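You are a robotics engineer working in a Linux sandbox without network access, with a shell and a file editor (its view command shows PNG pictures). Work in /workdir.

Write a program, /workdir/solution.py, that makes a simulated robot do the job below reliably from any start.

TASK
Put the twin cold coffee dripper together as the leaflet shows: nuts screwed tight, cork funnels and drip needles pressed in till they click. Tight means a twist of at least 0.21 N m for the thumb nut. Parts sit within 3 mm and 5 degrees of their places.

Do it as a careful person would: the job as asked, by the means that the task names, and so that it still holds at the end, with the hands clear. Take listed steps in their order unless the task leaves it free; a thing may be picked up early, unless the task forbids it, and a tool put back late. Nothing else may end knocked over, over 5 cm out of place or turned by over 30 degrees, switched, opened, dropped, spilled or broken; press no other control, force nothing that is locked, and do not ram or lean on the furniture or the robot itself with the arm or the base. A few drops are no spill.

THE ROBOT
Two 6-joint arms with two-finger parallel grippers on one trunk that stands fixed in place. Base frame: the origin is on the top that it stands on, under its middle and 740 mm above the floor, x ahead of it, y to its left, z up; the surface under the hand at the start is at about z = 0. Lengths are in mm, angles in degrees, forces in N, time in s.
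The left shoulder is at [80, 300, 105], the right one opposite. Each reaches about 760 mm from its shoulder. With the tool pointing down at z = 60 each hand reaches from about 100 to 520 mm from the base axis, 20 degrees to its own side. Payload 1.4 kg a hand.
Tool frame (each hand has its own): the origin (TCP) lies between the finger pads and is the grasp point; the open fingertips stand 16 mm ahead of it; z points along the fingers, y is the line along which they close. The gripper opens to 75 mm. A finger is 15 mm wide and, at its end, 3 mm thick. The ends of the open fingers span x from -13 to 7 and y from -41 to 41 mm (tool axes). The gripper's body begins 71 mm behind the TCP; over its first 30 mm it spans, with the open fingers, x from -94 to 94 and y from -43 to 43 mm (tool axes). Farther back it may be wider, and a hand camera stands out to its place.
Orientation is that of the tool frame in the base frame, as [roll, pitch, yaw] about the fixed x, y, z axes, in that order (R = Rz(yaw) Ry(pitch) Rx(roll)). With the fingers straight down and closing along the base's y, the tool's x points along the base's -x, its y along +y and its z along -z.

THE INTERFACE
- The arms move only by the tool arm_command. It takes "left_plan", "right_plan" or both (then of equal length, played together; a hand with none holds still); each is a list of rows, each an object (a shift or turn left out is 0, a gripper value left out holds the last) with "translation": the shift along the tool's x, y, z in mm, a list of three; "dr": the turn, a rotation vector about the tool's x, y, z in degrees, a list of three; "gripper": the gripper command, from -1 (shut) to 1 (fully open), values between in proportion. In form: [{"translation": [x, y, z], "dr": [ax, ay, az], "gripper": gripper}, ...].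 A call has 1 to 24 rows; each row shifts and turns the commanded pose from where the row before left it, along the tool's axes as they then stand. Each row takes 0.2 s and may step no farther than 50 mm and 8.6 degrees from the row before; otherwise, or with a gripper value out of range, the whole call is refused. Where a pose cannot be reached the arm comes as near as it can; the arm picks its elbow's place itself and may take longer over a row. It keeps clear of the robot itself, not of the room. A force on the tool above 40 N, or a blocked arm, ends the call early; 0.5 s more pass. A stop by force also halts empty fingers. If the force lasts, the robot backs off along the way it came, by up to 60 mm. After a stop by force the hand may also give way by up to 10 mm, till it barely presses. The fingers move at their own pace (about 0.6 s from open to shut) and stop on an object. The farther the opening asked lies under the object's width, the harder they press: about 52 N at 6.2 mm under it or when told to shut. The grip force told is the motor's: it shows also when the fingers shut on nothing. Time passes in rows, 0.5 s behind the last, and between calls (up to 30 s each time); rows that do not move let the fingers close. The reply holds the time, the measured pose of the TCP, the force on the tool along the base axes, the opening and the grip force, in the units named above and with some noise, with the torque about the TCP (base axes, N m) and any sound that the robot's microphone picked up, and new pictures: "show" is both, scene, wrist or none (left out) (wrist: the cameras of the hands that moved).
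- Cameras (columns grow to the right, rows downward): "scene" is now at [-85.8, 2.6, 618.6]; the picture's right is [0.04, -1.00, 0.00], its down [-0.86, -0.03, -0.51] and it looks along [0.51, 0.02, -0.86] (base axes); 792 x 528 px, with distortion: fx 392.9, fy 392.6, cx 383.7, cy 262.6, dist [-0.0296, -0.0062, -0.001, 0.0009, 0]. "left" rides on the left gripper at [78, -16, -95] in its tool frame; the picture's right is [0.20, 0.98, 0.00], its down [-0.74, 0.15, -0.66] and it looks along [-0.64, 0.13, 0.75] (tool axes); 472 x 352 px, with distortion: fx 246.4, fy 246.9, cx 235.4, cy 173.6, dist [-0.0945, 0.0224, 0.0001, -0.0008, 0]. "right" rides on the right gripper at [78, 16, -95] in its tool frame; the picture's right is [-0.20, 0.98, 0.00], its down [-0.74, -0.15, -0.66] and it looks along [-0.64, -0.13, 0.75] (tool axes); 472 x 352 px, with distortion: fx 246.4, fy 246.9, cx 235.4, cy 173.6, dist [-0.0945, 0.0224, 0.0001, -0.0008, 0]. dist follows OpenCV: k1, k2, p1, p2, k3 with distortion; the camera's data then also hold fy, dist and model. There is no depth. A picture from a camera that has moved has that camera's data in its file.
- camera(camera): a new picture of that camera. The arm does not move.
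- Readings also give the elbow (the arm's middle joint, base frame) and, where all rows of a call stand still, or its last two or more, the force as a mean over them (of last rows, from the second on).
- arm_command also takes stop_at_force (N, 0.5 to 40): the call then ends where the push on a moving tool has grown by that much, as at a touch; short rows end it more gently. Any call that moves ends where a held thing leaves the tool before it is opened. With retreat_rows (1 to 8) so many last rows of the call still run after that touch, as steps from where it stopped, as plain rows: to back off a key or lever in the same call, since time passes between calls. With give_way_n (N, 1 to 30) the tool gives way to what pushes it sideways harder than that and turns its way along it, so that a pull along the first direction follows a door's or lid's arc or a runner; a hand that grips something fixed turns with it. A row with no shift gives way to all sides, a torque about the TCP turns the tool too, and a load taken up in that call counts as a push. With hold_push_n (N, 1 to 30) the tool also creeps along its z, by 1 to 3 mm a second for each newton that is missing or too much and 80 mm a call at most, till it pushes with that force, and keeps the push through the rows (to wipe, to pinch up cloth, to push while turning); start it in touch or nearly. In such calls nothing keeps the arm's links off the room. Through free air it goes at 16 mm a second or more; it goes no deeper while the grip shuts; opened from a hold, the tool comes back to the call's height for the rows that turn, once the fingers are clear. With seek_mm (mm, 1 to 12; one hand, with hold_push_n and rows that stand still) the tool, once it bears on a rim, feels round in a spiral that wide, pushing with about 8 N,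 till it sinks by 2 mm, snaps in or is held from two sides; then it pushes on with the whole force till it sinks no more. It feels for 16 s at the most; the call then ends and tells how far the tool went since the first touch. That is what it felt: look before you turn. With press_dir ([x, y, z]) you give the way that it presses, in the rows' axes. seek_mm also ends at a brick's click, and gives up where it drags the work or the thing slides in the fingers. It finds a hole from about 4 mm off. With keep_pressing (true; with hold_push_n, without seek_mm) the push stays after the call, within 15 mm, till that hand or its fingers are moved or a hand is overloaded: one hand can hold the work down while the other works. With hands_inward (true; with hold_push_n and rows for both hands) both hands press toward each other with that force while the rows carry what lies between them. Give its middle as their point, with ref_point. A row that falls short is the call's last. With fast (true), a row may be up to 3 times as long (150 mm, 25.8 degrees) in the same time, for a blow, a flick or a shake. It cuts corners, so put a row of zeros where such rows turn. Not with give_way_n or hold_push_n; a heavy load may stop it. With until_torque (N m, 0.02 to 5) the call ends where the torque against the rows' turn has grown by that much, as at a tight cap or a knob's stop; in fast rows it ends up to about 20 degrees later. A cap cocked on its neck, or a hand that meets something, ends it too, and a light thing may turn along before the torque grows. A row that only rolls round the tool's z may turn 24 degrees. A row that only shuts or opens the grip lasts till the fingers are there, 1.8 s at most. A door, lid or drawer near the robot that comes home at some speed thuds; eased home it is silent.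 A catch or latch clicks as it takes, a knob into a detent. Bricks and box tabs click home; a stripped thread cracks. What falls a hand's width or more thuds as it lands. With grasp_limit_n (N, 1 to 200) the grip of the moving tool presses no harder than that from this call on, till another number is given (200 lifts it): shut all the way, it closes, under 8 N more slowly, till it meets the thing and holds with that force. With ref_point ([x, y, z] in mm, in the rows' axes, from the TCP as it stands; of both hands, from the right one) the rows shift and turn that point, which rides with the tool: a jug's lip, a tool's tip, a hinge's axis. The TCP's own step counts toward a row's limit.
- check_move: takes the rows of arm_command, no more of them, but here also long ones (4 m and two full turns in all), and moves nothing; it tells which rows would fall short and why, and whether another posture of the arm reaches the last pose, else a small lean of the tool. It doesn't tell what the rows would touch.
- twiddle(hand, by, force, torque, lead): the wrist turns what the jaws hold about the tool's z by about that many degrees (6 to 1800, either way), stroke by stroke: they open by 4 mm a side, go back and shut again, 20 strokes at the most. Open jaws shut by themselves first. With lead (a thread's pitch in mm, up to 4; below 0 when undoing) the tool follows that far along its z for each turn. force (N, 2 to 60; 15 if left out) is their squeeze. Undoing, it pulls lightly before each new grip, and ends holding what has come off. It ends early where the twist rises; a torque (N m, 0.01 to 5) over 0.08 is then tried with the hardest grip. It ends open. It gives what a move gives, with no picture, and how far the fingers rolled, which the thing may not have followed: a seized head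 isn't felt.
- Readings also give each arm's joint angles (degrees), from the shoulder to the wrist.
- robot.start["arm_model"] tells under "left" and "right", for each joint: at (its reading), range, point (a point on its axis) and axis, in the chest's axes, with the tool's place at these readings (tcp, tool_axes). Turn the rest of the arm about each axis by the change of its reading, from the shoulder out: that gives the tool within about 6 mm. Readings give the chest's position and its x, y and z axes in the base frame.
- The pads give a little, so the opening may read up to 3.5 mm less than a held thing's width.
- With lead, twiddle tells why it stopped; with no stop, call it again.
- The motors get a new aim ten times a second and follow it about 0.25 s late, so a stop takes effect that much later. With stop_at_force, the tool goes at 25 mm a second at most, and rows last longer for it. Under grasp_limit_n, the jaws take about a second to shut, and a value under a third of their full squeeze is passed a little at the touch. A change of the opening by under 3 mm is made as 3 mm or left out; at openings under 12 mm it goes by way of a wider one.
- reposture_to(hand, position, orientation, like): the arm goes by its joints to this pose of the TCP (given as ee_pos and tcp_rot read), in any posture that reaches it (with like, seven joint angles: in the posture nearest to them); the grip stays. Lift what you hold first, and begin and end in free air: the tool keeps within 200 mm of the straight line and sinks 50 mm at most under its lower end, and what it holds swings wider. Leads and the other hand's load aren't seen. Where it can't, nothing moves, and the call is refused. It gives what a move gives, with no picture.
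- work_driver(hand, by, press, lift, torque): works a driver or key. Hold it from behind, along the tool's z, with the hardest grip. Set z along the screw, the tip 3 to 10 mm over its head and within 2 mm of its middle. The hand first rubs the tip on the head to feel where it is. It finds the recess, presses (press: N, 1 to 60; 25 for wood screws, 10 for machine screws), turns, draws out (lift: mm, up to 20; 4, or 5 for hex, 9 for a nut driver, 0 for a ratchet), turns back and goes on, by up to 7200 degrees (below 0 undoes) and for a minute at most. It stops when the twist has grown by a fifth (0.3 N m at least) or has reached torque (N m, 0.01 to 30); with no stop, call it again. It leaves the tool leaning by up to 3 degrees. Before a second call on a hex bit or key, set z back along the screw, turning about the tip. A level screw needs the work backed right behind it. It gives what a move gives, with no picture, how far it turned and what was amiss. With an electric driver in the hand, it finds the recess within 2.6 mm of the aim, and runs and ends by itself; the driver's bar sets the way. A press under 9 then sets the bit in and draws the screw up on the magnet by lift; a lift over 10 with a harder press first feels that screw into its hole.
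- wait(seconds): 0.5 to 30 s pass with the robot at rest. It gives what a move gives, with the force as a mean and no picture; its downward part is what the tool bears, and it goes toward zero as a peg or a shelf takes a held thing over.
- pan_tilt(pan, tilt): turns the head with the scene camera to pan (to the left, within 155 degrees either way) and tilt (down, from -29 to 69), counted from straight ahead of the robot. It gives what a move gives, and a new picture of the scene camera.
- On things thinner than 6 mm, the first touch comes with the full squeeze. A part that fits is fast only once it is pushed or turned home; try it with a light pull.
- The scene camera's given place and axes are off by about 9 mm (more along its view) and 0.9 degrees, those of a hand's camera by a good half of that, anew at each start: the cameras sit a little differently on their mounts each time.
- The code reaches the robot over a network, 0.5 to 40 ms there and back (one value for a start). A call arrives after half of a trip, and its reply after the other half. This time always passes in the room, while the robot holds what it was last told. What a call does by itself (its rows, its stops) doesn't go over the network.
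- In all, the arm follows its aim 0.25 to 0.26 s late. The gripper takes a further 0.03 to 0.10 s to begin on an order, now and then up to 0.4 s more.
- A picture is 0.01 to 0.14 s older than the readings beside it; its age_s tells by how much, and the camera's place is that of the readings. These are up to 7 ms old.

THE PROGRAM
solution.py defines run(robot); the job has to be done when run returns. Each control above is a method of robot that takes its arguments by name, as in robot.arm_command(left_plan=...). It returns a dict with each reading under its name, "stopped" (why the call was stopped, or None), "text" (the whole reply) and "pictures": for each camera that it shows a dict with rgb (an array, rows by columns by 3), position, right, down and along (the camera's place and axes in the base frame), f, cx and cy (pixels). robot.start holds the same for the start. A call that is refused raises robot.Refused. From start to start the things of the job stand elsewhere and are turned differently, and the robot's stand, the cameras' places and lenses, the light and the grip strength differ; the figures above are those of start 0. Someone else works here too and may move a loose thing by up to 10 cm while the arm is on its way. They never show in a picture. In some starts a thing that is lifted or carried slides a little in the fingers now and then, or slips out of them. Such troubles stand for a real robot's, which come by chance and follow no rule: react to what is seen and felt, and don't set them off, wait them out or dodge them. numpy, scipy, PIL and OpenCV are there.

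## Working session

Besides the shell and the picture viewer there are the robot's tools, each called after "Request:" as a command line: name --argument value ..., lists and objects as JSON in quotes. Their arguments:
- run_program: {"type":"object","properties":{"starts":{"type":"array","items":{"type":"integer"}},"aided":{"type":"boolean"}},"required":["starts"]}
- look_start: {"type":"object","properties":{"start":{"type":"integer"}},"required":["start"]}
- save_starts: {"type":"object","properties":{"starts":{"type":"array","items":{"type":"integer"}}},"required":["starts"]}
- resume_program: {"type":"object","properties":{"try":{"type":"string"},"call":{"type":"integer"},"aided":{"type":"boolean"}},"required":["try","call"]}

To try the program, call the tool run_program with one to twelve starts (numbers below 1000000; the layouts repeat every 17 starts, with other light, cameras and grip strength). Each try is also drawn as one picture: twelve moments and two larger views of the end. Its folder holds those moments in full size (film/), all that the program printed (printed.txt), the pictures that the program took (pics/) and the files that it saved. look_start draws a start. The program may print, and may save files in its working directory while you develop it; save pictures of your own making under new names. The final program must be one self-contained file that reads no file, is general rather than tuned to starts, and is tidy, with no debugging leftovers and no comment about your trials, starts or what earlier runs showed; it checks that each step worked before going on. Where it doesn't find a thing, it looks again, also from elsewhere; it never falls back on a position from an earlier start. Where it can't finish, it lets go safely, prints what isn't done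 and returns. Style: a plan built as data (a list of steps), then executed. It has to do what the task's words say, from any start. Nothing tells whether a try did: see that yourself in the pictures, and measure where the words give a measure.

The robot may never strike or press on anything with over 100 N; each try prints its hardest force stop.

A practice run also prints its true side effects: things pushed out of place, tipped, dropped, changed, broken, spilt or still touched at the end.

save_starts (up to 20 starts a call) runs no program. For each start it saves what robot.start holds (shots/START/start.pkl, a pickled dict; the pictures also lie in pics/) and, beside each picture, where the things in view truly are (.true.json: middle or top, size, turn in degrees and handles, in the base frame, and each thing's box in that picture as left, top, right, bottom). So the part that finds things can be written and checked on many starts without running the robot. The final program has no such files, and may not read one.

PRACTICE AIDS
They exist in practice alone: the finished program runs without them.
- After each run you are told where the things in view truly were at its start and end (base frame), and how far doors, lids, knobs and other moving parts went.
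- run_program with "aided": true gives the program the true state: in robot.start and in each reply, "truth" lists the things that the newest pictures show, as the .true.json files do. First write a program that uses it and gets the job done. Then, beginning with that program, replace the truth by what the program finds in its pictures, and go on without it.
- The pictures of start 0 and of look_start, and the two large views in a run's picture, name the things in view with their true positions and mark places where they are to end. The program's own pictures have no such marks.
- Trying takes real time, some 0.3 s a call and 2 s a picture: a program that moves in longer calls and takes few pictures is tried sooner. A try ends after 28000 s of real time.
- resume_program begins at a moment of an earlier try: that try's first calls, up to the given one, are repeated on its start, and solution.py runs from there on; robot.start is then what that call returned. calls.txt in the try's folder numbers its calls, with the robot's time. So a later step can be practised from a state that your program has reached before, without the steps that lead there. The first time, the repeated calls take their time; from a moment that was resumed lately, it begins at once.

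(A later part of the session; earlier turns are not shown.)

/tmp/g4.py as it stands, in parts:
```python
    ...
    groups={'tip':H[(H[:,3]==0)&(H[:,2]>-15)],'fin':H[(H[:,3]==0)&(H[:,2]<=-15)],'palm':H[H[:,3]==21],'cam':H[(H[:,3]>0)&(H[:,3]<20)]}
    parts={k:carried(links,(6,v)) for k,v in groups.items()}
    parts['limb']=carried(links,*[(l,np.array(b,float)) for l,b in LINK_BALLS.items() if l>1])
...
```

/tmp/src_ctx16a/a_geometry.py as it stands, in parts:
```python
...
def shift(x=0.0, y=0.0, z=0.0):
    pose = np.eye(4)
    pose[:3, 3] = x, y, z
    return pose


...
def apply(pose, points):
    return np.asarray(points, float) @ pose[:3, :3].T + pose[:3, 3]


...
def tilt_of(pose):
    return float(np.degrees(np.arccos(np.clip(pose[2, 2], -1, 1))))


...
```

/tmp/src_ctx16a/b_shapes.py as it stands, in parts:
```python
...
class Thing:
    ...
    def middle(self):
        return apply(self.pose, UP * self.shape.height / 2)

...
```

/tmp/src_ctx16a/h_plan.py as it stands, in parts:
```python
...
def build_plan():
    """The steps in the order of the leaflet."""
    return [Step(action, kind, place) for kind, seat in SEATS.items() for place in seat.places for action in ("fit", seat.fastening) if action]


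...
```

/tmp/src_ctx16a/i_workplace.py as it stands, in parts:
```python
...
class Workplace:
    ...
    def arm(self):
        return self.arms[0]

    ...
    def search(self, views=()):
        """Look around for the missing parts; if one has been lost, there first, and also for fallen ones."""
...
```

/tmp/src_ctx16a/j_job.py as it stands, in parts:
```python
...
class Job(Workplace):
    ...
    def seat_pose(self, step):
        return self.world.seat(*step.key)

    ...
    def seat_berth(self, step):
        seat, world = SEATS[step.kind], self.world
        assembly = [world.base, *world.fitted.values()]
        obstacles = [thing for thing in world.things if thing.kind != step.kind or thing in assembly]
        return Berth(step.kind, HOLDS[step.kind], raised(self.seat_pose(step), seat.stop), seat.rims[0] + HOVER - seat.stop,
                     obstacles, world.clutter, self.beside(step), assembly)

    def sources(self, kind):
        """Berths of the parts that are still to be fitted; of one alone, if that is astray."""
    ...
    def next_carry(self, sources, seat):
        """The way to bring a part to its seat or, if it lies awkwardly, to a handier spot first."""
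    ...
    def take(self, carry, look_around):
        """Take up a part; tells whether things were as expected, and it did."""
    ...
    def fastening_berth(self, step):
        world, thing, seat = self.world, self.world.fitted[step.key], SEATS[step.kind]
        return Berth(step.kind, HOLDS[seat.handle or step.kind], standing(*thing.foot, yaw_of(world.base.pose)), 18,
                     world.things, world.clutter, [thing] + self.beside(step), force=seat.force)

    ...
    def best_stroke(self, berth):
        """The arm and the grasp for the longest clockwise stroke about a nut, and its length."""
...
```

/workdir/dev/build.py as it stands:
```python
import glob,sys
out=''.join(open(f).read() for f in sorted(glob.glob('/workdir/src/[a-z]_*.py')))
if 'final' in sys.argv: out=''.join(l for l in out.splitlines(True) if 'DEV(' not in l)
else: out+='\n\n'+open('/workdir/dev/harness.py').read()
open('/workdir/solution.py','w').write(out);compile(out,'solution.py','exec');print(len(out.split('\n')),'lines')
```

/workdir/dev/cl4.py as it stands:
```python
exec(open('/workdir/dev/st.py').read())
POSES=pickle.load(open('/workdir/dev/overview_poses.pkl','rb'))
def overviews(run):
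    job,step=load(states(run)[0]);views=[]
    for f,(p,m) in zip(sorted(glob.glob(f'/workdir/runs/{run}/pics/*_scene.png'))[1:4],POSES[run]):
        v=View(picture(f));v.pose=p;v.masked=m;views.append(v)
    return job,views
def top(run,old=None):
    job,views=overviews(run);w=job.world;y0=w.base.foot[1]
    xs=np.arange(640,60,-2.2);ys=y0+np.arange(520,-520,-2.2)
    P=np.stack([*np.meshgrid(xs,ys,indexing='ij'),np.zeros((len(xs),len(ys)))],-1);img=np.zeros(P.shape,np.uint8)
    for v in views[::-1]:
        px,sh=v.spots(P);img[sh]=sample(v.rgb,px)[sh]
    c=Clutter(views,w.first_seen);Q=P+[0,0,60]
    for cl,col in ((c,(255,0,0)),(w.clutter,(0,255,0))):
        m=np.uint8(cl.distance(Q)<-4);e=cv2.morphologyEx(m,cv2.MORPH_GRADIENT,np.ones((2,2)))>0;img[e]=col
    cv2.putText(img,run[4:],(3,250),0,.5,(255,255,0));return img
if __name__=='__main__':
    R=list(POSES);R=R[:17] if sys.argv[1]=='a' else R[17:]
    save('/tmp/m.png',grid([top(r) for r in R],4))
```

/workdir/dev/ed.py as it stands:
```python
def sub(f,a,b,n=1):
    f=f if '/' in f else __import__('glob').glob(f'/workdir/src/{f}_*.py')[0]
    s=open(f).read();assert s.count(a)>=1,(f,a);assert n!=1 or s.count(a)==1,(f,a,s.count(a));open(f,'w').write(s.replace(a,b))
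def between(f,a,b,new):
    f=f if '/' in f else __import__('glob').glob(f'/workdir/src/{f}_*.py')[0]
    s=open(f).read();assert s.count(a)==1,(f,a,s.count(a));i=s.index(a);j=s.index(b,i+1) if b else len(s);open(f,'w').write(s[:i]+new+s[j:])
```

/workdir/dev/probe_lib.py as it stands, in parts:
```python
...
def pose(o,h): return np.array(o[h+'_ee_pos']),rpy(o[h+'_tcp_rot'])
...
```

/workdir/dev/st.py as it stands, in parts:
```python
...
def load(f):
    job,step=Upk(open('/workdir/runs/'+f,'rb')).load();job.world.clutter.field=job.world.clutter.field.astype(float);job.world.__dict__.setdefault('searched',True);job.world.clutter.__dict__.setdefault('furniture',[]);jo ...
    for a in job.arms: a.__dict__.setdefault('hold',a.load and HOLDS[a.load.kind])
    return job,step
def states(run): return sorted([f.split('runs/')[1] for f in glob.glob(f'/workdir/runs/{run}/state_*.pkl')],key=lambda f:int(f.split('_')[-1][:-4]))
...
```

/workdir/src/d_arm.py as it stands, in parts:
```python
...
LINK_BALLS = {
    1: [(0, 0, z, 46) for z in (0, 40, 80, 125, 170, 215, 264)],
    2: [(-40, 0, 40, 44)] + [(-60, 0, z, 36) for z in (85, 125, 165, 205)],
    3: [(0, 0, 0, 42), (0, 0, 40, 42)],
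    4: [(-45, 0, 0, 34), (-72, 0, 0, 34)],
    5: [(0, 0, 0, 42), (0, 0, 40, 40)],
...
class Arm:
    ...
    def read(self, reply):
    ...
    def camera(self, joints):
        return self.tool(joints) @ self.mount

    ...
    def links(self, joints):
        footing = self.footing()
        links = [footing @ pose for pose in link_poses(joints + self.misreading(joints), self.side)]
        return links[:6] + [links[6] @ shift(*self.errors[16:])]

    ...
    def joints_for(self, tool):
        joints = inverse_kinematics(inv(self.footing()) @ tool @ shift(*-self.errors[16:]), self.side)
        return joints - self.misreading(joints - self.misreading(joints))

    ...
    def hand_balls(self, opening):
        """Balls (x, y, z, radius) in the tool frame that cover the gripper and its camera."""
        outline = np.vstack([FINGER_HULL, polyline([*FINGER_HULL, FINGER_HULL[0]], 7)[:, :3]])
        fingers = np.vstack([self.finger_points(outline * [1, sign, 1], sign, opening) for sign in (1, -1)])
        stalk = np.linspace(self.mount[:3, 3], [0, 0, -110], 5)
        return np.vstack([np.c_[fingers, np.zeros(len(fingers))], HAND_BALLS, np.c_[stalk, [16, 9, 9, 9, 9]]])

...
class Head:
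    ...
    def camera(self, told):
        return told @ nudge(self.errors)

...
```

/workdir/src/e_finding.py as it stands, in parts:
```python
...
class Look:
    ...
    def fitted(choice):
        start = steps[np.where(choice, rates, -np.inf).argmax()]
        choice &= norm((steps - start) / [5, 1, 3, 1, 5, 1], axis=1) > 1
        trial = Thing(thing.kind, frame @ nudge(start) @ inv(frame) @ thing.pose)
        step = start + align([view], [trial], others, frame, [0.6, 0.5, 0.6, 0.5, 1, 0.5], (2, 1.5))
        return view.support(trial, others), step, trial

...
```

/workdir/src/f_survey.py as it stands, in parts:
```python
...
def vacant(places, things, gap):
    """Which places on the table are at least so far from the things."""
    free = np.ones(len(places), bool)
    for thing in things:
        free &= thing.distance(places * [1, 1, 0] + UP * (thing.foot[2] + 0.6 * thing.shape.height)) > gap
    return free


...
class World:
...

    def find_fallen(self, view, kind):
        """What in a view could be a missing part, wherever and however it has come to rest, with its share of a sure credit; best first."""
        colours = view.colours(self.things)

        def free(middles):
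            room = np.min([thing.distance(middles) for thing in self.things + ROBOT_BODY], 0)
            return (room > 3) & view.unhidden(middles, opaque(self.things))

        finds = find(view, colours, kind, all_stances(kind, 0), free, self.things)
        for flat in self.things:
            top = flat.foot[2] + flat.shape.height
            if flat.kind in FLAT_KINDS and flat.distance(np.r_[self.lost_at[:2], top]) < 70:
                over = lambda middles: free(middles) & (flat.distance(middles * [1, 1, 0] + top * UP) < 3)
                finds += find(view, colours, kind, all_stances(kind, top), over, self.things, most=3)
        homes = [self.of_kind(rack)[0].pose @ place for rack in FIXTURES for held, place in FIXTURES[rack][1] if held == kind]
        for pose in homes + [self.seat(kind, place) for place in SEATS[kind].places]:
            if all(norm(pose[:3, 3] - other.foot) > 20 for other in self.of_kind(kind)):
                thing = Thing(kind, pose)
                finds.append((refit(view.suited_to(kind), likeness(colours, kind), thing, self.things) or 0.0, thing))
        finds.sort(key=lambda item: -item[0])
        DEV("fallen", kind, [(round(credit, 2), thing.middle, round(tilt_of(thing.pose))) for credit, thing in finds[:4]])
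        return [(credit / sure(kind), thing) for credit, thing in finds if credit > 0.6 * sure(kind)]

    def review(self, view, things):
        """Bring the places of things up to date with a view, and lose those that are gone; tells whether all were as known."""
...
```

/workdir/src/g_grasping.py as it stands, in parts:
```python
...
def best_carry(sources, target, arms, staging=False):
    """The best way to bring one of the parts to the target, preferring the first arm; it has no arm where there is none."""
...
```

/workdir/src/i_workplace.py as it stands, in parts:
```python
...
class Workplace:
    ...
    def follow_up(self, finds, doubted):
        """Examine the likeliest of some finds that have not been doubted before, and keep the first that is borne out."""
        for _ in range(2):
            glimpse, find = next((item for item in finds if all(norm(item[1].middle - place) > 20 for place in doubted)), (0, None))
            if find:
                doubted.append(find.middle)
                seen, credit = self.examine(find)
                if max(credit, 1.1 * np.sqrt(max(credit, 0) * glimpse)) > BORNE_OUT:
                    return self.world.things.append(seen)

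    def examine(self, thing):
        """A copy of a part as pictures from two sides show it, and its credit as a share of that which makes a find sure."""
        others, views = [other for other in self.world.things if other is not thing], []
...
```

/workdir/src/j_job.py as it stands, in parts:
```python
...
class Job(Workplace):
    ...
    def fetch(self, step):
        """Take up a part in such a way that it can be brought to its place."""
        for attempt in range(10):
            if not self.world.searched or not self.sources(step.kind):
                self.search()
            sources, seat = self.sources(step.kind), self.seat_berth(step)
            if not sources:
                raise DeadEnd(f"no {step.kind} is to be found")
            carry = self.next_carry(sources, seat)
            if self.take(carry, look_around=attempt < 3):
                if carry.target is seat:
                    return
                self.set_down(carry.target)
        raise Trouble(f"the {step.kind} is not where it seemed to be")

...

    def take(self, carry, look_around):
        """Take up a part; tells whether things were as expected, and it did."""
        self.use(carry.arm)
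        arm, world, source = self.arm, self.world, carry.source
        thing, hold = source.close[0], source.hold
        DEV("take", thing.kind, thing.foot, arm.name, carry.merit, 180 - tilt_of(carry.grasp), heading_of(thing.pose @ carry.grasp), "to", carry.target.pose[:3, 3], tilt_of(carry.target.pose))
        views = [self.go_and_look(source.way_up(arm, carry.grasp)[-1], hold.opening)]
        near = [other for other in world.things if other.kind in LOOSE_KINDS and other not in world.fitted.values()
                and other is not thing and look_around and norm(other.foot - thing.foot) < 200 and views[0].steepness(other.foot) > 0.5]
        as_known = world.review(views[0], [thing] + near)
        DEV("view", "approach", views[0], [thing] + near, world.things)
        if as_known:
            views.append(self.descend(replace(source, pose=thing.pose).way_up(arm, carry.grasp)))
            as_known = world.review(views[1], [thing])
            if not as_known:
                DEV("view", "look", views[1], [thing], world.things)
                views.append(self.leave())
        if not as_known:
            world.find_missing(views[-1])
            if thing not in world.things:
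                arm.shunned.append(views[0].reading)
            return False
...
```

```bash
cd /workdir; export OMP_NUM_THREADS=1 OPENBLAS_NUM_THREADS=1; cat > /tmp/e1.py <<'E'
exec(open('/workdir/dev/ed.py').read())
sub('j',"if self.take(carry, look_around=attempt < 3):","if self.take(carry, wary=attempt < 3):")
sub('j','''    def take(self, carry, look_around):
        """Take up a part; tells whether things were as expected, and it did."""
''','''    def take(self, carry, wary):
        """Take up a part; tells whether things were as expected, and it did. If wary, it checks the neighbours, and the part twice."""
''')
sub('j',"and look_around and norm","and wary and norm")
sub('j',"as_known = world.review(views[1], [thing])","as_known = world.review(views[1], [thing] * wary)")
sub('j','''                self.search()
            sources, seat''','''                self.search()
            if not self.sources(step.kind):
                self.world.trust_hint(step.kind)
            sources, seat''')
sub('f','''    def find_fallen(self, view, kind):
''','''    def trust_hint(self, kind):
        """As a last resort, count the likeliest of the doubtful finds as a missing part."""
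        hints = [hint for hint in self.hints if hint[1].kind == kind and vacant(hint[1].middle[None], self.things, 12)[0]]
        if hints:
            self.things.append(max(hints, key=lambda hint: hint[0])[1])

    def find_fallen(self, view, kind):
''')
sub('i','''                    return self.world.things.append(seen)
''','''                    return self.world.things.append(seen)
                if credit > 0.6:
                    self.world.hints.append((credit, seen, self.arm.camera(self.arm.joints)[:3, 3]))
''')
E
python3 /tmp/e1.py; python3 dev/build.py; grep -n "^take\|TROUBLE\|^lost\|^examined\|^STEP\|^settle" runs/060_start74/log.txt | sed -n '/fit the left nut/,$p' | cut -c1-190 | head -90
```

```text
2634 lines
496:STEP fit the left nut state_153.pkl sim 323.9 real 427
497:take nut [152.31 -24.37   0.  ] right 55.31 22.0 70.0 to [ 366.38 -110.53  142.  ] 0.0
509:settle [-0.04  0.25  5.46] [0.3, 0.0, 1.7]
511:settle [ 0.08 -0.14 -0.62] [-1.2, -1.8, 3.7]
515:TROUBLE fit the left nut the right arm was stopped in row 10 (right hand): the held thing left the tool; the commanded pose is now the measured one
517:lost nut [140.34 -52.54  95.35]
519:STEP fit the left nut state_161.pkl sim 339.3 real 446
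525:take nut [227.6  -23.04   0.  ] right 55.21 22.0 60.0 to [ 366.38 -110.53  142.  ] 0.0
538:settle [0.12 0.62 5.22] [0.2, 0.0, 2.2]
540:settle [ 0.36  0.   -0.2 ] [0.2, -0.4, 2.2]
576:STEP tighten the left nut state_177.pkl sim 373.4 real 491
584:settle [ 0.37 -0.37  1.11] [1.8, 1.2, 2.2]
650:STEP fit the right nut state_221.pkl sim 490.1 real 735
651:take nut [  69.81 -112.37    0.  ] right 52.59 22.0 140.0 to [ 367.4  -340.53  142.  ] 0.0
663:take nut [  69.51 -115.24   16.  ] left 8.34 135.0 30.0 to [140.    8.   13.3] 90.0
678:settle [ 0.97 -3.64 14.55] [0.0, 1.1, 6.1]
680:settle [ 2.15 -4.67 14.83] [0.4, 2.6, 11.8]
681:TROUBLE fit the right nut the left hand has come down on something
685:STEP fit the right nut state_235.pkl sim 533.2 real 779
686:take nut [  68.49 -117.7    16.  ] left 5.34 135.0 40.0 to [140.    8.   13.3] 90.0
699:settle [ 0.22 -1.67 15.17] [0.6, 2.0, 6.4]
701:settle [ 0.77 -1.7  15.64] [1.1, 4.5, 15.5]
702:TROUBLE fit the right nut the left hand has come down on something
706:STEP fit the right nut state_242.pkl sim 545.2 real 795
707:take nut [  68.14 -118.02   16.  ] left 5.34 140.0 20.0 to [140.    8.   13.3] 90.0
720:settle [ 1.08 -1.51  7.96] [0.7, 0.2, 1.7]
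722:settle [ 0.91 -1.08  3.86] [0.6, 1.0, 4.0]
724:settle [ 1.12 -1.27  3.66] [1.0, -0.5, 5.5]
752:take nut [141.19   4.16  13.3 ] right 40.88 45.0 90.0 to [ 140. -560.    0.] 0.0
764:settle [-0.43  0.02  0.39] [-1.7, 0.5, 1.9]
779:TROUBLE fit the right nut the right arm was stopped in row 6 (right hand): the held thing left the tool; the commanded pose is now the measured one
781:lost nut [ 131.88 -564.27   34.65]
784:STEP fit the right nut state_271.pkl sim 614.4 real 888
790:take nut [  73.65 -646.48    0.  ] right 55.29 22.0 -90.0 to [ 367.4  -340.53  142.  ] 0.0
799:take nut [  72.52 -643.32   16.  ] right -9.04 135.0 -170.0 to [140.   -8.   13.3] 90.0
811:settle [-3.05 -0.74 13.21] [-2.6, -0.8, 6.7]
813:settle [-3.24 -2.14 12.54] [-4.7, -2.8, 10.8]
814:TROUBLE fit the right nut the right hand has come down on something
818:STEP fit the right nut state_282.pkl sim 644.7 real 928
819:take nut [  73.2  -646.58   16.  ] right -9.04 135.0 -180.0 to [140.   -8.   13.3] 90.0
831:settle [-3.11 -1.06 13.03] [-1.3, 0.6, 6.9]
833:settle [-3.21 -1.49 12.61] [-0.7, 2.0, 11.7]
834:TROUBLE fit the right nut the right hand has come down on something
838:STEP fit the right nut state_289.pkl sim 662.6 real 952
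839:take nut [  73.26 -646.36   16.  ] right -9.04 135.0 150.0 to [140.   -8.   13.3] 90.0
851:settle [-3.07 -1.16 15.26] [-1.3, 4.4, 11.3]
853:settle [-3.76 -1.49 16.57] [-2.4, 10.0, 21.7]
854:TROUBLE fit the right nut the right hand has come down on something
858:STEP fit the right nut state_296.pkl sim 682.9 real 983
859:take nut [  73.07 -646.81   16.  ] right -9.04 135.0 140.0 to [140.   -8.   13.3] 90.0
871:settle [-1.74 -2.58 16.89] [-0.9, 5.8, 15.1]
873:settle [-2.46 -3.34 16.89] [-1.3, 12.6, 26.5]
874:TROUBLE fit the right nut the right hand has come down on something
878:STEP fit the right nut state_303.pkl sim 700.3 real 1010
879:take nut [  73.17 -646.56   16.  ] right -9.04 135.0 170.0 to [140.   -8.   13.3] 90.0
891:settle [-2.17 -1.32 13.28] [-0.4, -0.1, 7.5]
893:settle [-2.38 -2.85 13.42] [-1.6, 1.1, 14.1]
894:TROUBLE fit the right nut the right hand has come down on something
```

```bash
cd /workdir; export OMP_NUM_THREADS=1 OPENBLAS_NUM_THREADS=1; sed -n '818,835p' runs/060_start74/log.txt | cut -c1-220; cat > /tmp/c1.py <<'E'
exec(open('/workdir/dev/st.py').read())
np.set_printoptions(precision=1,suppress=True,linewidth=200)
for f in ('060_start74/state_235.pkl','060_start74/state_282.pkl'):
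    job,step=load(f)
    src=job.sources('nut');seat=job.seat_berth(step)
    c=job.next_carry(src,seat);arm=c.arm
    tool=c.source.pose@c.grasp;print(c.merit,arm.name,tool.round(2),arm.joints_for(tool),arm.errors)
    H=arm.hand_balls(46);z=apply(tool,H[:,:3])[:,2]-H[:,3];k=np.argsort(z)[:8];print(np.c_[H[k],z[k]])
    L=arm.links(arm.joints_for(tool))
    for l,b in LINK_BALLS.items(): b=np.array(b,float);print(l,(apply(L[l],b[:,:3])[:,2]-b[:,3]).min())
E
python3 /tmp/c1.py; ls runs/060_start74/film runs/060_start74 | tr '\n' ' ' | tail -c 900
```

```text
STEP fit the right nut state_282.pkl sim 644.7 real 928
take nut [  73.2  -646.58   16.  ] right -9.04 135.0 -180.0 to [140.   -8.   13.3] 90.0
route 1 [-127.25   22.33   88.33   79.94  -39.57   38.75]
  #283 arm_command right t=653.5 real=7.2 rows=4 F=[2.2, 2.2, -0.1] w=45.8 
review nut [  73.2  -646.58   16.  ] [-1.35 -1.29  0.  ] 0.64
   pic v096_approach.jpg
  #284 arm_command right t=655.8 real=2.7 rows=8 F=[-0.3, 0.3, 0.9] w=45.8 
review nut [  71.85 -647.87   16.  ] [1.41 1.51 0.  ] 0.62
way up 180.0 [106.69   1.15] [76.36  1.48]
pinpoint [ 0.09  0.06 -0.49]
   pic v097_look.jpg
   truth nut [77.0, -648.0, 8.0] [0.0, 16.0] tilt 180 yaw -31.0 | believed-true [-3.65  1.7 ] 15.5 tilt 180.0
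  #285 arm_command right t=657.5 real=1.0 rows=3 F=[-1.3, 0.6, 6.9] w=45.8 
settle [-3.11 -1.06 13.03] [-1.3, 0.6, 6.9]
  #286 arm_command right t=658.2 real=0.9 rows=1 F=[-0.7, 2.0, 11.7] w=45.8 
settle [-3.21 -1.49 12.61] [-0.7, 2.0, 11.7]
TROUBLE fit the right nut the right hand has come down on something
  #287 reposture_to right t=659.0 real=0.9 rows=0 F=[1.5, 2.8, 0.1] w=45.8 
8.540719156622814 left [[  -0.5   -0.6   -0.5   74.2]
 [  -0.5    0.8   -0.5 -112.9]
 [   0.7   -0.    -0.7   17.6]
 [   0.     0.     0.     1. ]] [ -67.    26.2  118.9   18.3   44.6 -112.2] [-0.  -0.3  0.1 -0.5 -1.6 -1.5 -5.3  2.4  0.6  0.1 -0.3 -0.  -0.   0.  -0.  -0.3  1.   0.3  0.3]
[[-76.   26.  -82.   21.    0.8]
 [-76.    0.  -82.   21.    0.8]
 [-76.  -26.  -82.   21.    0.8]
 [ -8.5  26.   12.5   0.    2.7]
 [ -8.5  23.   12.5   0.    2.7]
 [ -8.5 -23.   12.5   0.    2.7]
 [ -8.5 -26.   12.5   0.    2.7]
 [-10.8  26.    9.8   0.    2.9]]
1 59.73140298198089
2 171.47234638767452
3 94.16145890035963
4 82.31017051382624
5 35.27194975697242
-5.075464627692874 right [[   0.7    0.     0.7   65.8]
 [   0.    -1.     0.  -646.6]
 [   0.7   -0.    -0.7   17.6]
 [   0.     0.     0.     1. ]] [-113.3   40.    94.8   64.3  -41.1   56.9] [ 0.1 -0.1 -0.   2.   0.4  2.1  5.3  2.8 -0.1  0.1 -0.2  0.1 -0.  -0.   0.1 -0.1  0.2  0.3  0.8]
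[[-76.   26.  -82.   21.    0.8]
 [-76.    0.  -82.   21.    0.8]
 [-76.  -26.  -82.   21.    0.8]
 [ -8.5  26.   12.5   0.    2.7]
 [ -8.5  23.   12.5   0.    2.7]
 [ -8.5 -23.   12.5   0.    2.7]
 [ -8.5 -26.   12.5   0.    2.7]
 [-10.8  26.    9.8   0.    2.9]]
1 58.94162880111884
2 165.83179184942952
3 94.09694216463586
4 44.20554189276413
5 36.148940222468326
jpg v058_verify.jpg v059_approach.jpg v060_look.jpg v061_inhand.jpg v062_inhand.jpg v063_inhand.jpg v064_seat.jpg v065_verify.jpg v066_approach.jpg v067_look.jpg v068_search.jpg v069_approach.jpg v070_look.jpg v071_inhand.jpg v072_inhand.jpg v073_inhand.jpg v074_seat.jpg v075_seat.jpg v076_verify.jpg v077_seat.jpg v078_approach.jpg v079_approach.jpg v080_look.jpg v081_approach.jpg v082_look.jpg v083_approach.jpg v084_look.jpg v085_inhand.jpg v086_inhand.jpg v087_inhand.jpg v088_approach.jpg v089_look.jpg v090_inhand.jpg v091_inhand.jpg v092_search.jpg v093_approach.jpg v094_approach.jpg v095_look.jpg v096_approach.jpg v097_look.jpg v098_approach.jpg v099_look.jpg v100_approach.jpg v101_look.jpg v102_approach.jpg v103_look.jpg  runs/060_start74/film: 00_0s.png 01_18s.png 02_68s.png 03_101s.png 04_131s.png 05_188s.png 06_237s.png 07_332s.png 08_412s.png 09_512s.png 10_711s.png 11_724s.png 
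```

```bash
cd /workdir; cat dev/sim_fall.py; cat dev/exp_invert.py; cat dev/sim_plan2.py | head -40
```

```text
exec(open('/workdir/dev/st.py').read())
import re
def cases(kind,n,seed=0):
    rng=np.random.default_rng(seed);runs=[f'052_start{k}' for k in (27,28,29,31,32,33,34,35)]+['047_start18','047_start21','047_start22','047_start25']
    out=0
    while out<n:
        run=runs[rng.integers(len(runs))];L=[l for l in open(f'/workdir/runs/{run}/log.txt') if l.startswith('STEP fit') and f' {kind} ' in l]
        if not L: continue
        job,step=load(run+'/'+re.search(r'state_\d+.pkl',L[rng.integers(len(L))])[0]);w=job.world
        for a in job.arms: a.shunned=[]
        loose=[t for t in w.of_kind(kind) if t not in w.fitted.values()]
        if job.arm.load or not loose or step.key in w.fitted: continue
        th=min(loose,key=lambda t:norm(t.foot-job.seat_pose(step)[:3,3]));w.things.remove(th)
        p=th.foot+(job.seat_pose(step)[:3,3]-th.foot)*max(0,rng.uniform(-1,1))+rng.normal(0,35,3);p[2]=0
        yaw=rng.uniform(0,360);new=Thing(kind,shift(*p)@resting(kind,FALLEN_TILTS[kind][int(os.environ.get("T",0))],yaw))
        gap=lambda t:min(o.distance(apply(t.pose,t.shape.surface)).min() for o in w.things+ROBOT_BODY+[w.clutter])
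        if gap(new)<0.5: continue
        if kind in('flask','tank','nut'):
            d=np.cross(new.pose[:3,2],UP)
            for k in range(int(rng.uniform(0,60))):
                t=Thing(kind,shift(*2*d)@new.pose)
                if gap(t)<0.5: break
                new=t
        if new.foot[0]<40: continue
        w.things.append(new);out+=1
        yield run,job,step,new
def chain(job,step,th):
    hops=[]
    for hop in range(5):
        src,seat=job.sources(step.kind),job.seat_berth(step)
        try: c=job.next_carry(src,seat)
        except Trouble as e: return False,hops
        if c.arm is not job.arm: job.arms.reverse()
        hops.append((c.source.kind,round(c.merit)))
        if c.target is seat: return True,hops
        th=c.source.close[0];th.pose=standing(*th.middle[:2]*0+c.target.pose[:2,3]) if th.kind in DISCS else c.target.pose
    return False,hops
if __name__=='__main__':
  for kind in sys.argv[2:]:
    ok=[];t0=time.time()
    for run,job,step,th in cases(kind,int(sys.argv[1])):
        p=th.middle.round();near=sorted((round(o.distance(apply(th.pose,th.shape.surface)).min()),o.kind) for o in job.world.things+ROBOT_BODY if o is not th)[:2];t1=time.time()
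        r,h=chain(job,step,th);ok.append(r)
        if not r: print(' ',run,p,near,h,round(time.time()-t1),flush=True)
    print(kind,np.mean(ok),round(time.time()-t0),flush=True)
w=job.world
def hop(thing,hold,stances):
    src=[replace(b,hold=hold) for b in job.sources(thing.kind) if b.close[0] is thing]
    best=Carry(NO_MERIT);seen=[]
    for spot in job.free_spots(thing.kind,hold):
        p=spot.pose[:3,3]
        if p[0]<260 or any(norm(p-q)<1 for q in seen): continue
        seen.append(p)
        for st in stances:
            c=best_carry(src,replace(spot,pose=shift(*p)@st),job.arms,staging=True)
            if c.merit>best.merit and tilt_of(st)<170:
                ih=HOLDS['inverted '+thing.kind];lying=replace(c.target,hold=ih,mates=None)
                c=replace(c,merit=min(c.merit,best_carry([lying],replace(c.target,hold=ih,pose=shift(*p)@resting(thing.kind,180,0)),job.arms,staging=True).merit))
            if c.merit>best.merit: best=c
        if best.merit>15 or len(seen)>7: break
    if not best.arm: raise Trouble('no hop')
    if not job.take(best,False):
        if thing not in w.things: raise Trouble('gone')
        return hop(thing,hold,stances)
    job.set_down(best.target)
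kinds=list(conf['kinds']);i=int(dice.integers(len(kinds)))
for kind in [kinds[(i+k*conf.get('stride',1))%len(kinds)] for k in range(conf.get('count',2))]:
  try:
    LOG.say('NOTE invert',kind)
    thing=min(w.of_kind(kind),key=lambda t:abs(t.foot[0]-330)+0.3*abs(t.foot[1]-w.base.foot[1]));step=Step('fit',kind,SEATS[kind].places[0])
    hop(thing,HOLDS[kind],[resting(kind,102 if kind in DISCS else FALLEN_TILTS[kind][0],yaw) for yaw in range(0,360,45)])
    if kind not in DISCS:
        hop(thing,HOLDS['inverted '+kind],[resting(kind,180,0)])
        if dice.random()<0.5: w.lose(thing)
        else: thing.pose=standing(*thing.middle[:2]);w.lost_kinds.add(kind);LOG.say('NOTE believed upright')
    spot=thing.middle.copy();done=False
    for attempt in range(10):
      try:
        DEV('step',job,step)
        if not w.searched: job.search()
        src=job.sources(kind);seat=job.seat_berth(step)
        src=[min(src,key=lambda b:norm(b.pose[:2,3]-spot[:2]))];th=src[0].close[0]
        c=job.next_carry(src,seat);up=th.upright
        if job.take(c,False):
            if up: job.put_aside();done=True;break
            job.set_down(c.target);spot=c.target.pose[:3,3]
      except Trouble as e:
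        LOG.say('TROUBLE',e);job.recover()
        if job.arm.load: job.put_aside()
    LOG.say('NOTE result',kind,done,[(t['centre'],t['tilt']) for t in LOG.truth if NAMES.get(t['name'])==kind])
  except Exception as e:
    LOG.say('TROUBLE',traceback.format_exc()[-300:]);job.withdraw()
job.withdraw()
exec(open('/workdir/dev/cl4.py').read().split('def top')[0])
# plan all carries for each layout without moving
for run in RUNS:
    job,views=overviews(run);w=job.world;w.overviews=views;w.map_clutter();out=[];t0=time.time()
    ns=len(list(job.free_spots('cup',HOLDS['cup'])))
    for step in build_plan():
        if step.action!='fit': continue
        for hop in range(4):
            src,seat=job.sources(step.kind),job.seat_berth(step)
            try: c=job.next_carry(src,seat)
            except Trouble as e: out.append(f'{step.kind}:FAIL');c=None;th=src[0].close[0];break
            th=c.source.close[0]
            if c.arm is not job.arm: job.arms.reverse()
            if c.target is seat: break
            out.append(f'{step.kind}:STAGE({c.merit:.0f})');th.pose=c.target.pose
        if c and (c.merit<30 or step.kind=='leg'): out.append(f'{step.kind}:{c.merit:.0f}/{180-tilt_of(c.grasp):.0f}')
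        if step.kind=='shelf': w.things.append(Thing('shelf rest',th.pose@shift(z=-12)))
        th.pose=job.seat_pose(step);w.fitted[step.key]=th
    print(run,'spots',ns,round(time.time()-t0,1),' '.join(out),flush=True)
```

```bash
cd /workdir; export OMP_NUM_THREADS=1 OPENBLAS_NUM_THREADS=1; sed -i "s/    parts={k:carried/    groups['base']=np.array([(-76,y,-62,21.) for y in (-26,0,26)])\n    parts={k:carried/" /tmp/g4.py; python3 /tmp/g4.py | grep "base\|palm"; (T=1 python3 dev/sim_fall.py 12 nut lid > /tmp/o1.txt & T=1 python3 dev/sim_fall.py 8 cork tank flask > /tmp/o2.txt; wait); cat /tmp/o1.txt /tmp/o2.txt
```

```text
palm-othcyl    -32:0/0 -28:0/0 -24:3/4 -20:2/3 -16:1/4 -12:4/4 -8:0/3 -4:0/0 0:0/2 4:0/0  min ok [-23.1 -17.8 -12.9 -12.8]
palm-upper     -32:0/0 -28:0/0 -24:0/0 -20:0/0 -16:0/0 -12:1/6 -8:2/10 -4:0/15 0:0/1 4:0/3  min ok [-9.5 -9.3 -8.8 -8.8]
base-mast      -32:0/0 -28:0/4 -24:1/11 -20:6/10 -16:0/34 -12:4/51 -8:1/34 -4:3/31 0:2/51 4:1/51  min ok [-26.2 -26.1 -26.1 -26. ]
base-othcyl    -32:0/0 -28:0/0 -24:2/4 -20:0/6 -16:3/9 -12:4/10 -8:6/22 -4:1/18 0:0/12 4:0/9  min ok [-20.4 -20.4 -17.  -17. ]
  052_start35 [199. 235.   8.] [(41, 'shelf rest'), (90, 'arm foot')] [] 8
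  052_start34 [288. 232.   8.] [(88, 'cup'), (92, 'filter')] [] 30
  052_start27 [443. 174.   8.] [(8, 'base'), (41, 'leg')] [] 1
  052_start32 [187. 187.   8.] [(5, 'shelf rest'), (78, 'arm foot')] [] 1
  052_start35 [185. 305.   8.] [(62, 'arm foot'), (112, 'shelf rest')] [] 11
  052_start31 [161. 319.   8.] [(40, 'arm foot'), (41, 'shelf rest')] [] 6
nut 0.5 203
  052_start28 [ 346. -342.    8.] [(76, 'needle rack'), (132, 'base')] [] 10
lid 0.9166666666666666 93
  052_start34 [ 405. -213.    8.] [(15, 'cup'), (24, 'base')] [] 1
cork 0.875 35
tank 1.0 82
flask 1.0 108
```

```bash
cd /workdir; for r in runs/04[5-9]_* runs/05[0248]_* runs/060_*; do [ -f $r/log.txt ] || continue; grep -q "held thing left\|has left the fingers" $r/log.txt || continue; echo "== $r"; grep "held thing left\|has left the fingers\|^examined" $r/log.txt | cut -c1-120 | sed 's/the .* arm was stopped.*held thing/HELD/' | head -8; done 2>/dev/null | head -120; ls -d runs/0[456]* | cut -c6-8 | uniq -c | tr '\n' ' '
```

```text
== runs/047_start23
examined flask [ 371.11 -177.46   55.  ] [ 370.82 -177.93   54.94] 0.0 0.37
  #64 arm_command right t=186.0 real=3.8 rows=11 F=[3.0, 1.4, -0.9] w=0.0 {'stopped': 'stopped in row 8 (right hand): th
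TROUBLE fit HELD left the tool; the commanded
examined flask [ 370.42 -277.46   55.  ] [ 370.12 -277.26   53.97] 0.0 0.38
examined cork [ 371.11 -177.46   98.  ] [ 370.79 -177.95   93.59] 0.0 0.79
examined cork [ 370.42 -277.46   98.  ] [ 369.69 -276.85   93.25] 0.0 0.88
examined leg [ 371.55 -112.46   80.  ] [ 371.76 -112.16   80.06] 0.0 0.38
examined leg [ 371.26 -113.89   80.  ] [ 370.08 -112.88   81.33] 0.0 0.41
== runs/052_start30
examined flask [388.74 216.76  55.  ] [389.5  217.4   56.26] 5.62 0.44
  #92 arm_command left t=222.7 real=4.2 rows=11 F=[-0.4, -0.4, 0.1] w=0.0 {'stopped': 'stopped in row 10 (left hand): th
TROUBLE fit HELD left the tool; the commanded 
examined flask [389.29  87.45  27.  ] [391.62  87.87  27.29] 90.0 0.17
examined flask [416.18 333.69  27.  ] [414.11 332.35  31.56] 88.68 0.0
examined flask [444.52 358.67  36.  ] [424.14 356.96  30.86] 12.05 0.08
examined flask [380.49 350.71  27.  ] [379.42 362.01  25.96] 90.0 0.06
examined flask [434.97 341.5   27.  ] [428.29 353.35  26.92] 90.0 0.0
== runs/054_start51
  #288 arm_command right t=599.3 real=6.6 rows=23 F=[-0.1, 0.4, 1.7] w=0.0 {'stopped': 'stopped in row 23 (right hand): 
TROUBLE fit HELD left the tool; the commanded 
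examined nut [ 370.89 -140.52  144.  ] [ 372.1  -140.95  139.77] 0.0 0.61
examined nut [ 370.89 -140.52  144.  ] [ 370.4  -141.65  139.43] 0.0 0.55
examined nut [ 370.89 -140.52  144.  ] [ 370.43 -142.3   139.33] 0.0 0.54
examined nut [ 370.89 -140.52  144.  ] [ 370.57 -142.18  145.04] 7.45 0.48
examined nut [ 370.49 -142.71  144.  ] [ 370.35 -141.61  141.12] 0.0 0.6
examined nut [ 370.89 -140.52  144.  ] [ 370.63 -141.12  139.58] 0.0 0.61
== runs/058_start57
  #156 arm_command right t=329.7 real=4.4 rows=10 F=[0.7, -0.1, -2.1] w=0.0 {'stopped': 'stopped in row 10 (right hand):
TROUBLE fit HELD left the tool; the commanded p
== runs/060_start72
  #248 arm_command right t=552.6 real=2.6 rows=10 F=[-0.6, 1.9, -1.5] w=0.0 {'stopped': 'stopped in row 6 (right hand): 
TROUBLE fit HELD left the tool; the commanded p
== runs/060_start74
  #159 arm_command right t=337.0 real=4.1 rows=10 F=[1.2, -0.8, -1.2] w=0.0 {'stopped': 'stopped in row 10 (right hand):
TROUBLE fit HELD left the tool; the commanded p
  #268 arm_command right t=610.5 real=3.0 rows=8 F=[-0.4, -0.4, 0.8] w=0.0 {'stopped': 'stopped in row 6 (right hand): t
TROUBLE fit HELD left the tool; the commanded p
      1 040       1 041       1 042      12 043       1 044       1 045       1 046      10 047       1 048       1 049       1 050       1 051      10 052      10 053      10 054       1 055       8 056       8 057      10 058       1 059      10 060       1 061 
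```

```bash
cd /workdir; for r in runs/047_* runs/05[248]_* runs/060_*; do grep -H "^TROUBLE.*held thing left\|^TROUBLE.*has left the fingers" $r/log.txt | cut -c1-100; done; grep -h "^SLID" -B40 runs/05[248]_*/log.txt runs/060_*/log.txt | grep "^take\|^SLID" | cut -c1-60 | awk '/^take/{k=$2} /^SLID/{print k}' | sort | uniq -c; for s in 058_start57 060_start72; do grep -A30 "^TROUBLE.*held thing left" runs/$s/log.txt | grep "^take\|^found\|^fallen" | cut -c1-150; done
```

```text
runs/047_start23/log.txt:TROUBLE fit the right flask the right arm was stopped in row 8 (right hand)
runs/052_start30/log.txt:TROUBLE fit the right flask the left arm was stopped in row 10 (left hand):
runs/054_start51/log.txt:TROUBLE fit the right nut the right arm was stopped in row 23 (right hand):
runs/058_start57/log.txt:TROUBLE fit the left nut the right arm was stopped in row 10 (right hand): 
runs/060_start72/log.txt:TROUBLE fit the right nut the right arm was stopped in row 6 (right hand): 
runs/060_start74/log.txt:TROUBLE fit the left nut the right arm was stopped in row 10 (right hand): 
runs/060_start74/log.txt:TROUBLE fit the right nut the right arm was stopped in row 6 (right hand): 
      6 cup
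      1 flask
      4 leg
      2 lid
      3 needle
     11 nut
      2 shelf
      4 tank
found nut [210.14 -40.75   0.  ] 0.77
take nut [228.16 -17.5    0.  ] right 55.22 22.0 60.0 to [ 367.1  -104.48  142.  ] 0.0
found nut [351.54 147.94   0.  ] 0.87
take nut [351.54 147.94   0.  ] right 55.23 22.0 60.0 to [ 374.67 -183.84  142.  ] 0.0
```

```bash
cd /workdir; export OMP_NUM_THREADS=1 OPENBLAS_NUM_THREADS=1; cat > dev/sim_plan3.py <<'E'
exec(open('/workdir/dev/st.py').read())
# plan all carries of recent runs without moving
for run in sys.argv[1:]:
    job,_=load(states(run)[0]);w=job.world;out=[];t0=time.time()
    for step in build_plan():
        if step.action=='press':
            b=job.fastening_berth(step);c=best_carry([b],b,job.arms);out.append(f'P:{c.merit:.0f}/{180-tilt_of(c.grasp):.0f}' if c.arm else 'P:FAIL')
        if step.action=='tighten':
            job.turned={};a,g,s=job.best_stroke(job.fastening_berth(step));out.append(f'T:{s:.0f}')
        if step.action!='fit': continue
        for hop in range(4):
            src,seat=job.sources(step.kind),job.seat_berth(step)
            try: c=job.next_carry(src,seat)
            except Trouble as e: out.append(f'{step.kind}:FAIL');c=None;th=src[0].close[0];break
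            th=c.source.close[0]
            if c.arm is not job.arm: job.arms.reverse()
            if c.target is seat: break
            out.append(f'{step.kind}:STAGE({c.merit:.0f})');th.pose=c.target.pose
        if c: out.append(f'{step.kind[:2]}:{c.merit:.0f}/{180-tilt_of(c.grasp):.0f}')
        if step.kind=='shelf': w.things.append(Thing('shelf rest',th.pose@shift(z=-12)))
        th.pose=job.seat_pose(step);w.fitted[step.key]=th
    print(run[-2:],round(time.time()-t0),' '.join(out),flush=True)
E
A="058_start57 058_start58 058_start59 058_start60 058_start61 058_start62 058_start63 058_start64 058_start65"; B="058_start66 060_start67 060_start68 060_start69 060_start71 060_start72 060_start73 052_start36"; python3 dev/build.py; (python3 dev/sim_plan3.py $A > /tmp/p1.txt & python3 dev/sim_plan3.py $B > /tmp/p2.txt; wait); cat /tmp/p1.txt /tmp/p2.txt > /tmp/plan_before.txt; cat /tmp/plan_before.txt
```

```text
2634 lines
57 5 fl:59/15 fl:49/38 co:57/10 P:55/10 co:57/10 P:55/10 le:56/18 le:55/14 sh:49/25 nu:55/22 T:140 nu:55/22 T:140 cu:59/28 cu:59/28 fi:55/35 fi:30/22 ta:55/35 ta:26/56 ne:56/50 P:45/54 ne:51/50 P:46/50 li:53/42 li:50/42
58 8 fl:55/15 fl:56/22 co:56/10 P:54/10 co:54/10 P:54/10 le:56/18 le:54/14 sh:53/25 nu:54/22 T:140 nut:STAGE(38) nu:55/22 T:140 cu:56/28 cu:58/28 fi:55/35 fi:48/35 ta:54/50 ta:50/42 ne:58/50 P:45/58 ne:57/50 P:38/50 li:55/42 lid:STAGE(36) li:52/42
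59 6 fl:58/15 fl:55/15 co:51/4 P:51/10 co:49/10 P:50/22 le:52/18 le:48/26 sh:54/25 nu:54/22 T:140 nu:44/28 T:120 cu:55/28 cu:59/28 fi:54/35 fi:47/35 ta:55/35 ta:54/35 ne:59/50 P:30/62 ne:57/50 P:15/62 li:54/42 li:48/42
60 5 fl:57/15 fl:59/15 co:54/10 P:54/10 co:51/10 P:54/10 le:55/18 le:53/18 sh:45/25 nu:55/22 T:140 nu:38/16 T:140 cu:59/28 cu:24/42 fi:54/35 fi:52/35 ta:58/35 ta:59/35 ne:58/50 P:45/50 ne:58/50 P:47/58 li:54/42 li:52/42
61 6 fl:58/15 fl:56/15 co:54/16 P:51/10 co:57/10 P:52/10 le:52/18 le:46/22 sh:54/30 nu:47/22 T:140 nu:11/28 T:140 cu:59/28 cu:56/28 fi:52/35 fi:49/35 ta:57/42 ta:49/42 ne:58/50 P:39/50 ne:56/54 P:22/58 li:55/42 li:43/45
62 5 fl:58/15 fl:55/15 co:56/10 P:51/16 co:53/10 P:54/10 le:46/30 le:41/36 sh:53/25 nu:50/28 T:130 nut:STAGE(44) nu:52/22 T:130 cu:53/28 cu:51/35 fi:56/35 fi:53/42 ta:57/35 ta:55/35 ne:53/50 P:19/58 ne:53/62 P:23/58 li:53/42 li:52/42
63 4 fl:54/15 fl:55/15 co:45/22 P:54/10 co:40/4 P:54/10 le:55/18 le:48/26 sh:53/25 nu:55/22 T:140 nu:50/22 T:120 cu:58/28 cu:54/28 fi:53/35 fi:55/35 ta:55/35 ta:52/50 ne:57/50 P:39/58 ne:59/50 P:21/62 li:50/39 li:46/42
64 3 fl:59/15 fl:54/15 co:56/10 P:54/10 co:56/10 P:54/10 le:56/18 le:54/18 sh:45/25 nu:55/22 T:140 nu:43/16 T:140 cu:59/28 cu:48/22 fi:55/35 fi:55/35 ta:51/42 ta:48/50 ne:58/50 P:46/62 ne:58/50 P:46/58 li:55/42 li:45/42
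65 4 fl:58/15 fl:53/30 co:57/10 P:54/10 cork:STAGE(31) co:57/10 P:54/10 le:54/14 le:53/22 sh:44/25 nu:55/22 T:140 nu:48/16 T:140 cu:58/28 cu:51/28 fi:55/35 fi:51/35 ta:59/35 ta:44/42 ne:58/50 P:44/58 ne:58/50 P:45/58 li:55/42 li:52/42
66 6 fl:56/15 fl:51/30 co:55/10 P:54/10 co:57/10 P:54/10 le:56/18 le:54/18 sh:51/25 nu:46/16 T:140 nu:41/28 T:120 cu:56/28 cu:34/50 fi:54/35 fi:54/35 ta:58/35 ta:48/56 ne:58/50 P:41/58 ne:58/50 P:33/62 li:51/42 li:51/42
67 6 fl:58/15 fl:50/22 co:56/10 P:54/10 co:50/4 P:54/10 le:56/18 le:55/18 sh:45/25 nu:50/22 T:140 nut:STAGE(37) nu:55/22 T:140 cu:58/28 cu:55/28 fi:55/35 fi:55/35 ta:58/35 ta:48/50 ne:58/50 P:47/50 ne:58/50 P:47/58 li:51/42 lid:STAGE(43) li:55/42
68 8 fl:55/15 fl:55/15 co:54/10 P:52/16 co:55/10 P:55/10 le:48/26 le:47/30 sh:54/25 nu:52/28 T:130 nut:STAGE(44) nu:54/22 T:140 cu:57/28 cu:48/35 fi:50/35 fi:45/42 ta:56/35 ta:24/56 ne:52/50 P:15/62 ne:53/62 P:32/50 li:53/45 li:32/39
69 6 fl:59/15 fl:52/8 co:57/10 P:52/10 cork:STAGE(39) co:57/10 P:51/16 le:52/18 le:46/30 sh:53/25 nu:52/16 T:140 nu:47/28 T:140 cu:55/28 cu:59/28 fi:56/35 fi:53/35 ta:53/35 ta:52/42 ne:56/50 P:30/62 ne:56/54 P:13/62 li:55/42 li:52/45
71 6 fl:58/15 fl:52/38 co:57/10 P:54/10 co:53/10 P:54/10 le:56/18 le:56/18 sh:46/25 nu:55/22 T:140 nu:42/16 T:140 cu:59/28 cu:23/42 fi:55/35 fi:55/35 ta:59/35 ta:51/35 ne:58/50 P:49/50 ne:58/50 P:45/62 li:51/42 li:49/42
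72 4 fl:53/15 fl:52/45 co:57/10 P:54/10 co:57/10 P:55/10 le:54/18 le:49/26 sh:53/30 nu:54/22 T:110 nu:55/22 T:140 cu:59/28 cu:47/42 fi:55/35 fi:12/50 ta:58/35 ta:42/50 ne:54/58 P:18/50 ne:51/66 P:35/62 li:53/42 li:55/42
73 5 fl:58/15 fl:52/15 co:52/4 P:54/10 co:46/4 P:54/10 le:54/14 le:53/22 sh:45/25 nu:54/22 T:140 nu:52/22 T:140 cu:56/28 cu:58/28 fi:55/35 fi:51/42 ta:53/35 ta:48/50 ne:58/50 P:46/58 ne:58/50 P:45/58 li:56/42 li:53/42
36 5 fl:57/22 fl:21/52 co:46/10 P:54/10 co:46/10 P:51/16 le:55/18 le:48/26 sh:52/30 nu:55/22 T:140 nu:54/22 T:120 cu:52/28 cu:55/28 fi:51/28 fi:49/35 ta:56/35 ta:56/42 ne:58/50 P:34/62 ne:59/50 P:18/62 li:54/42 li:49/45
```

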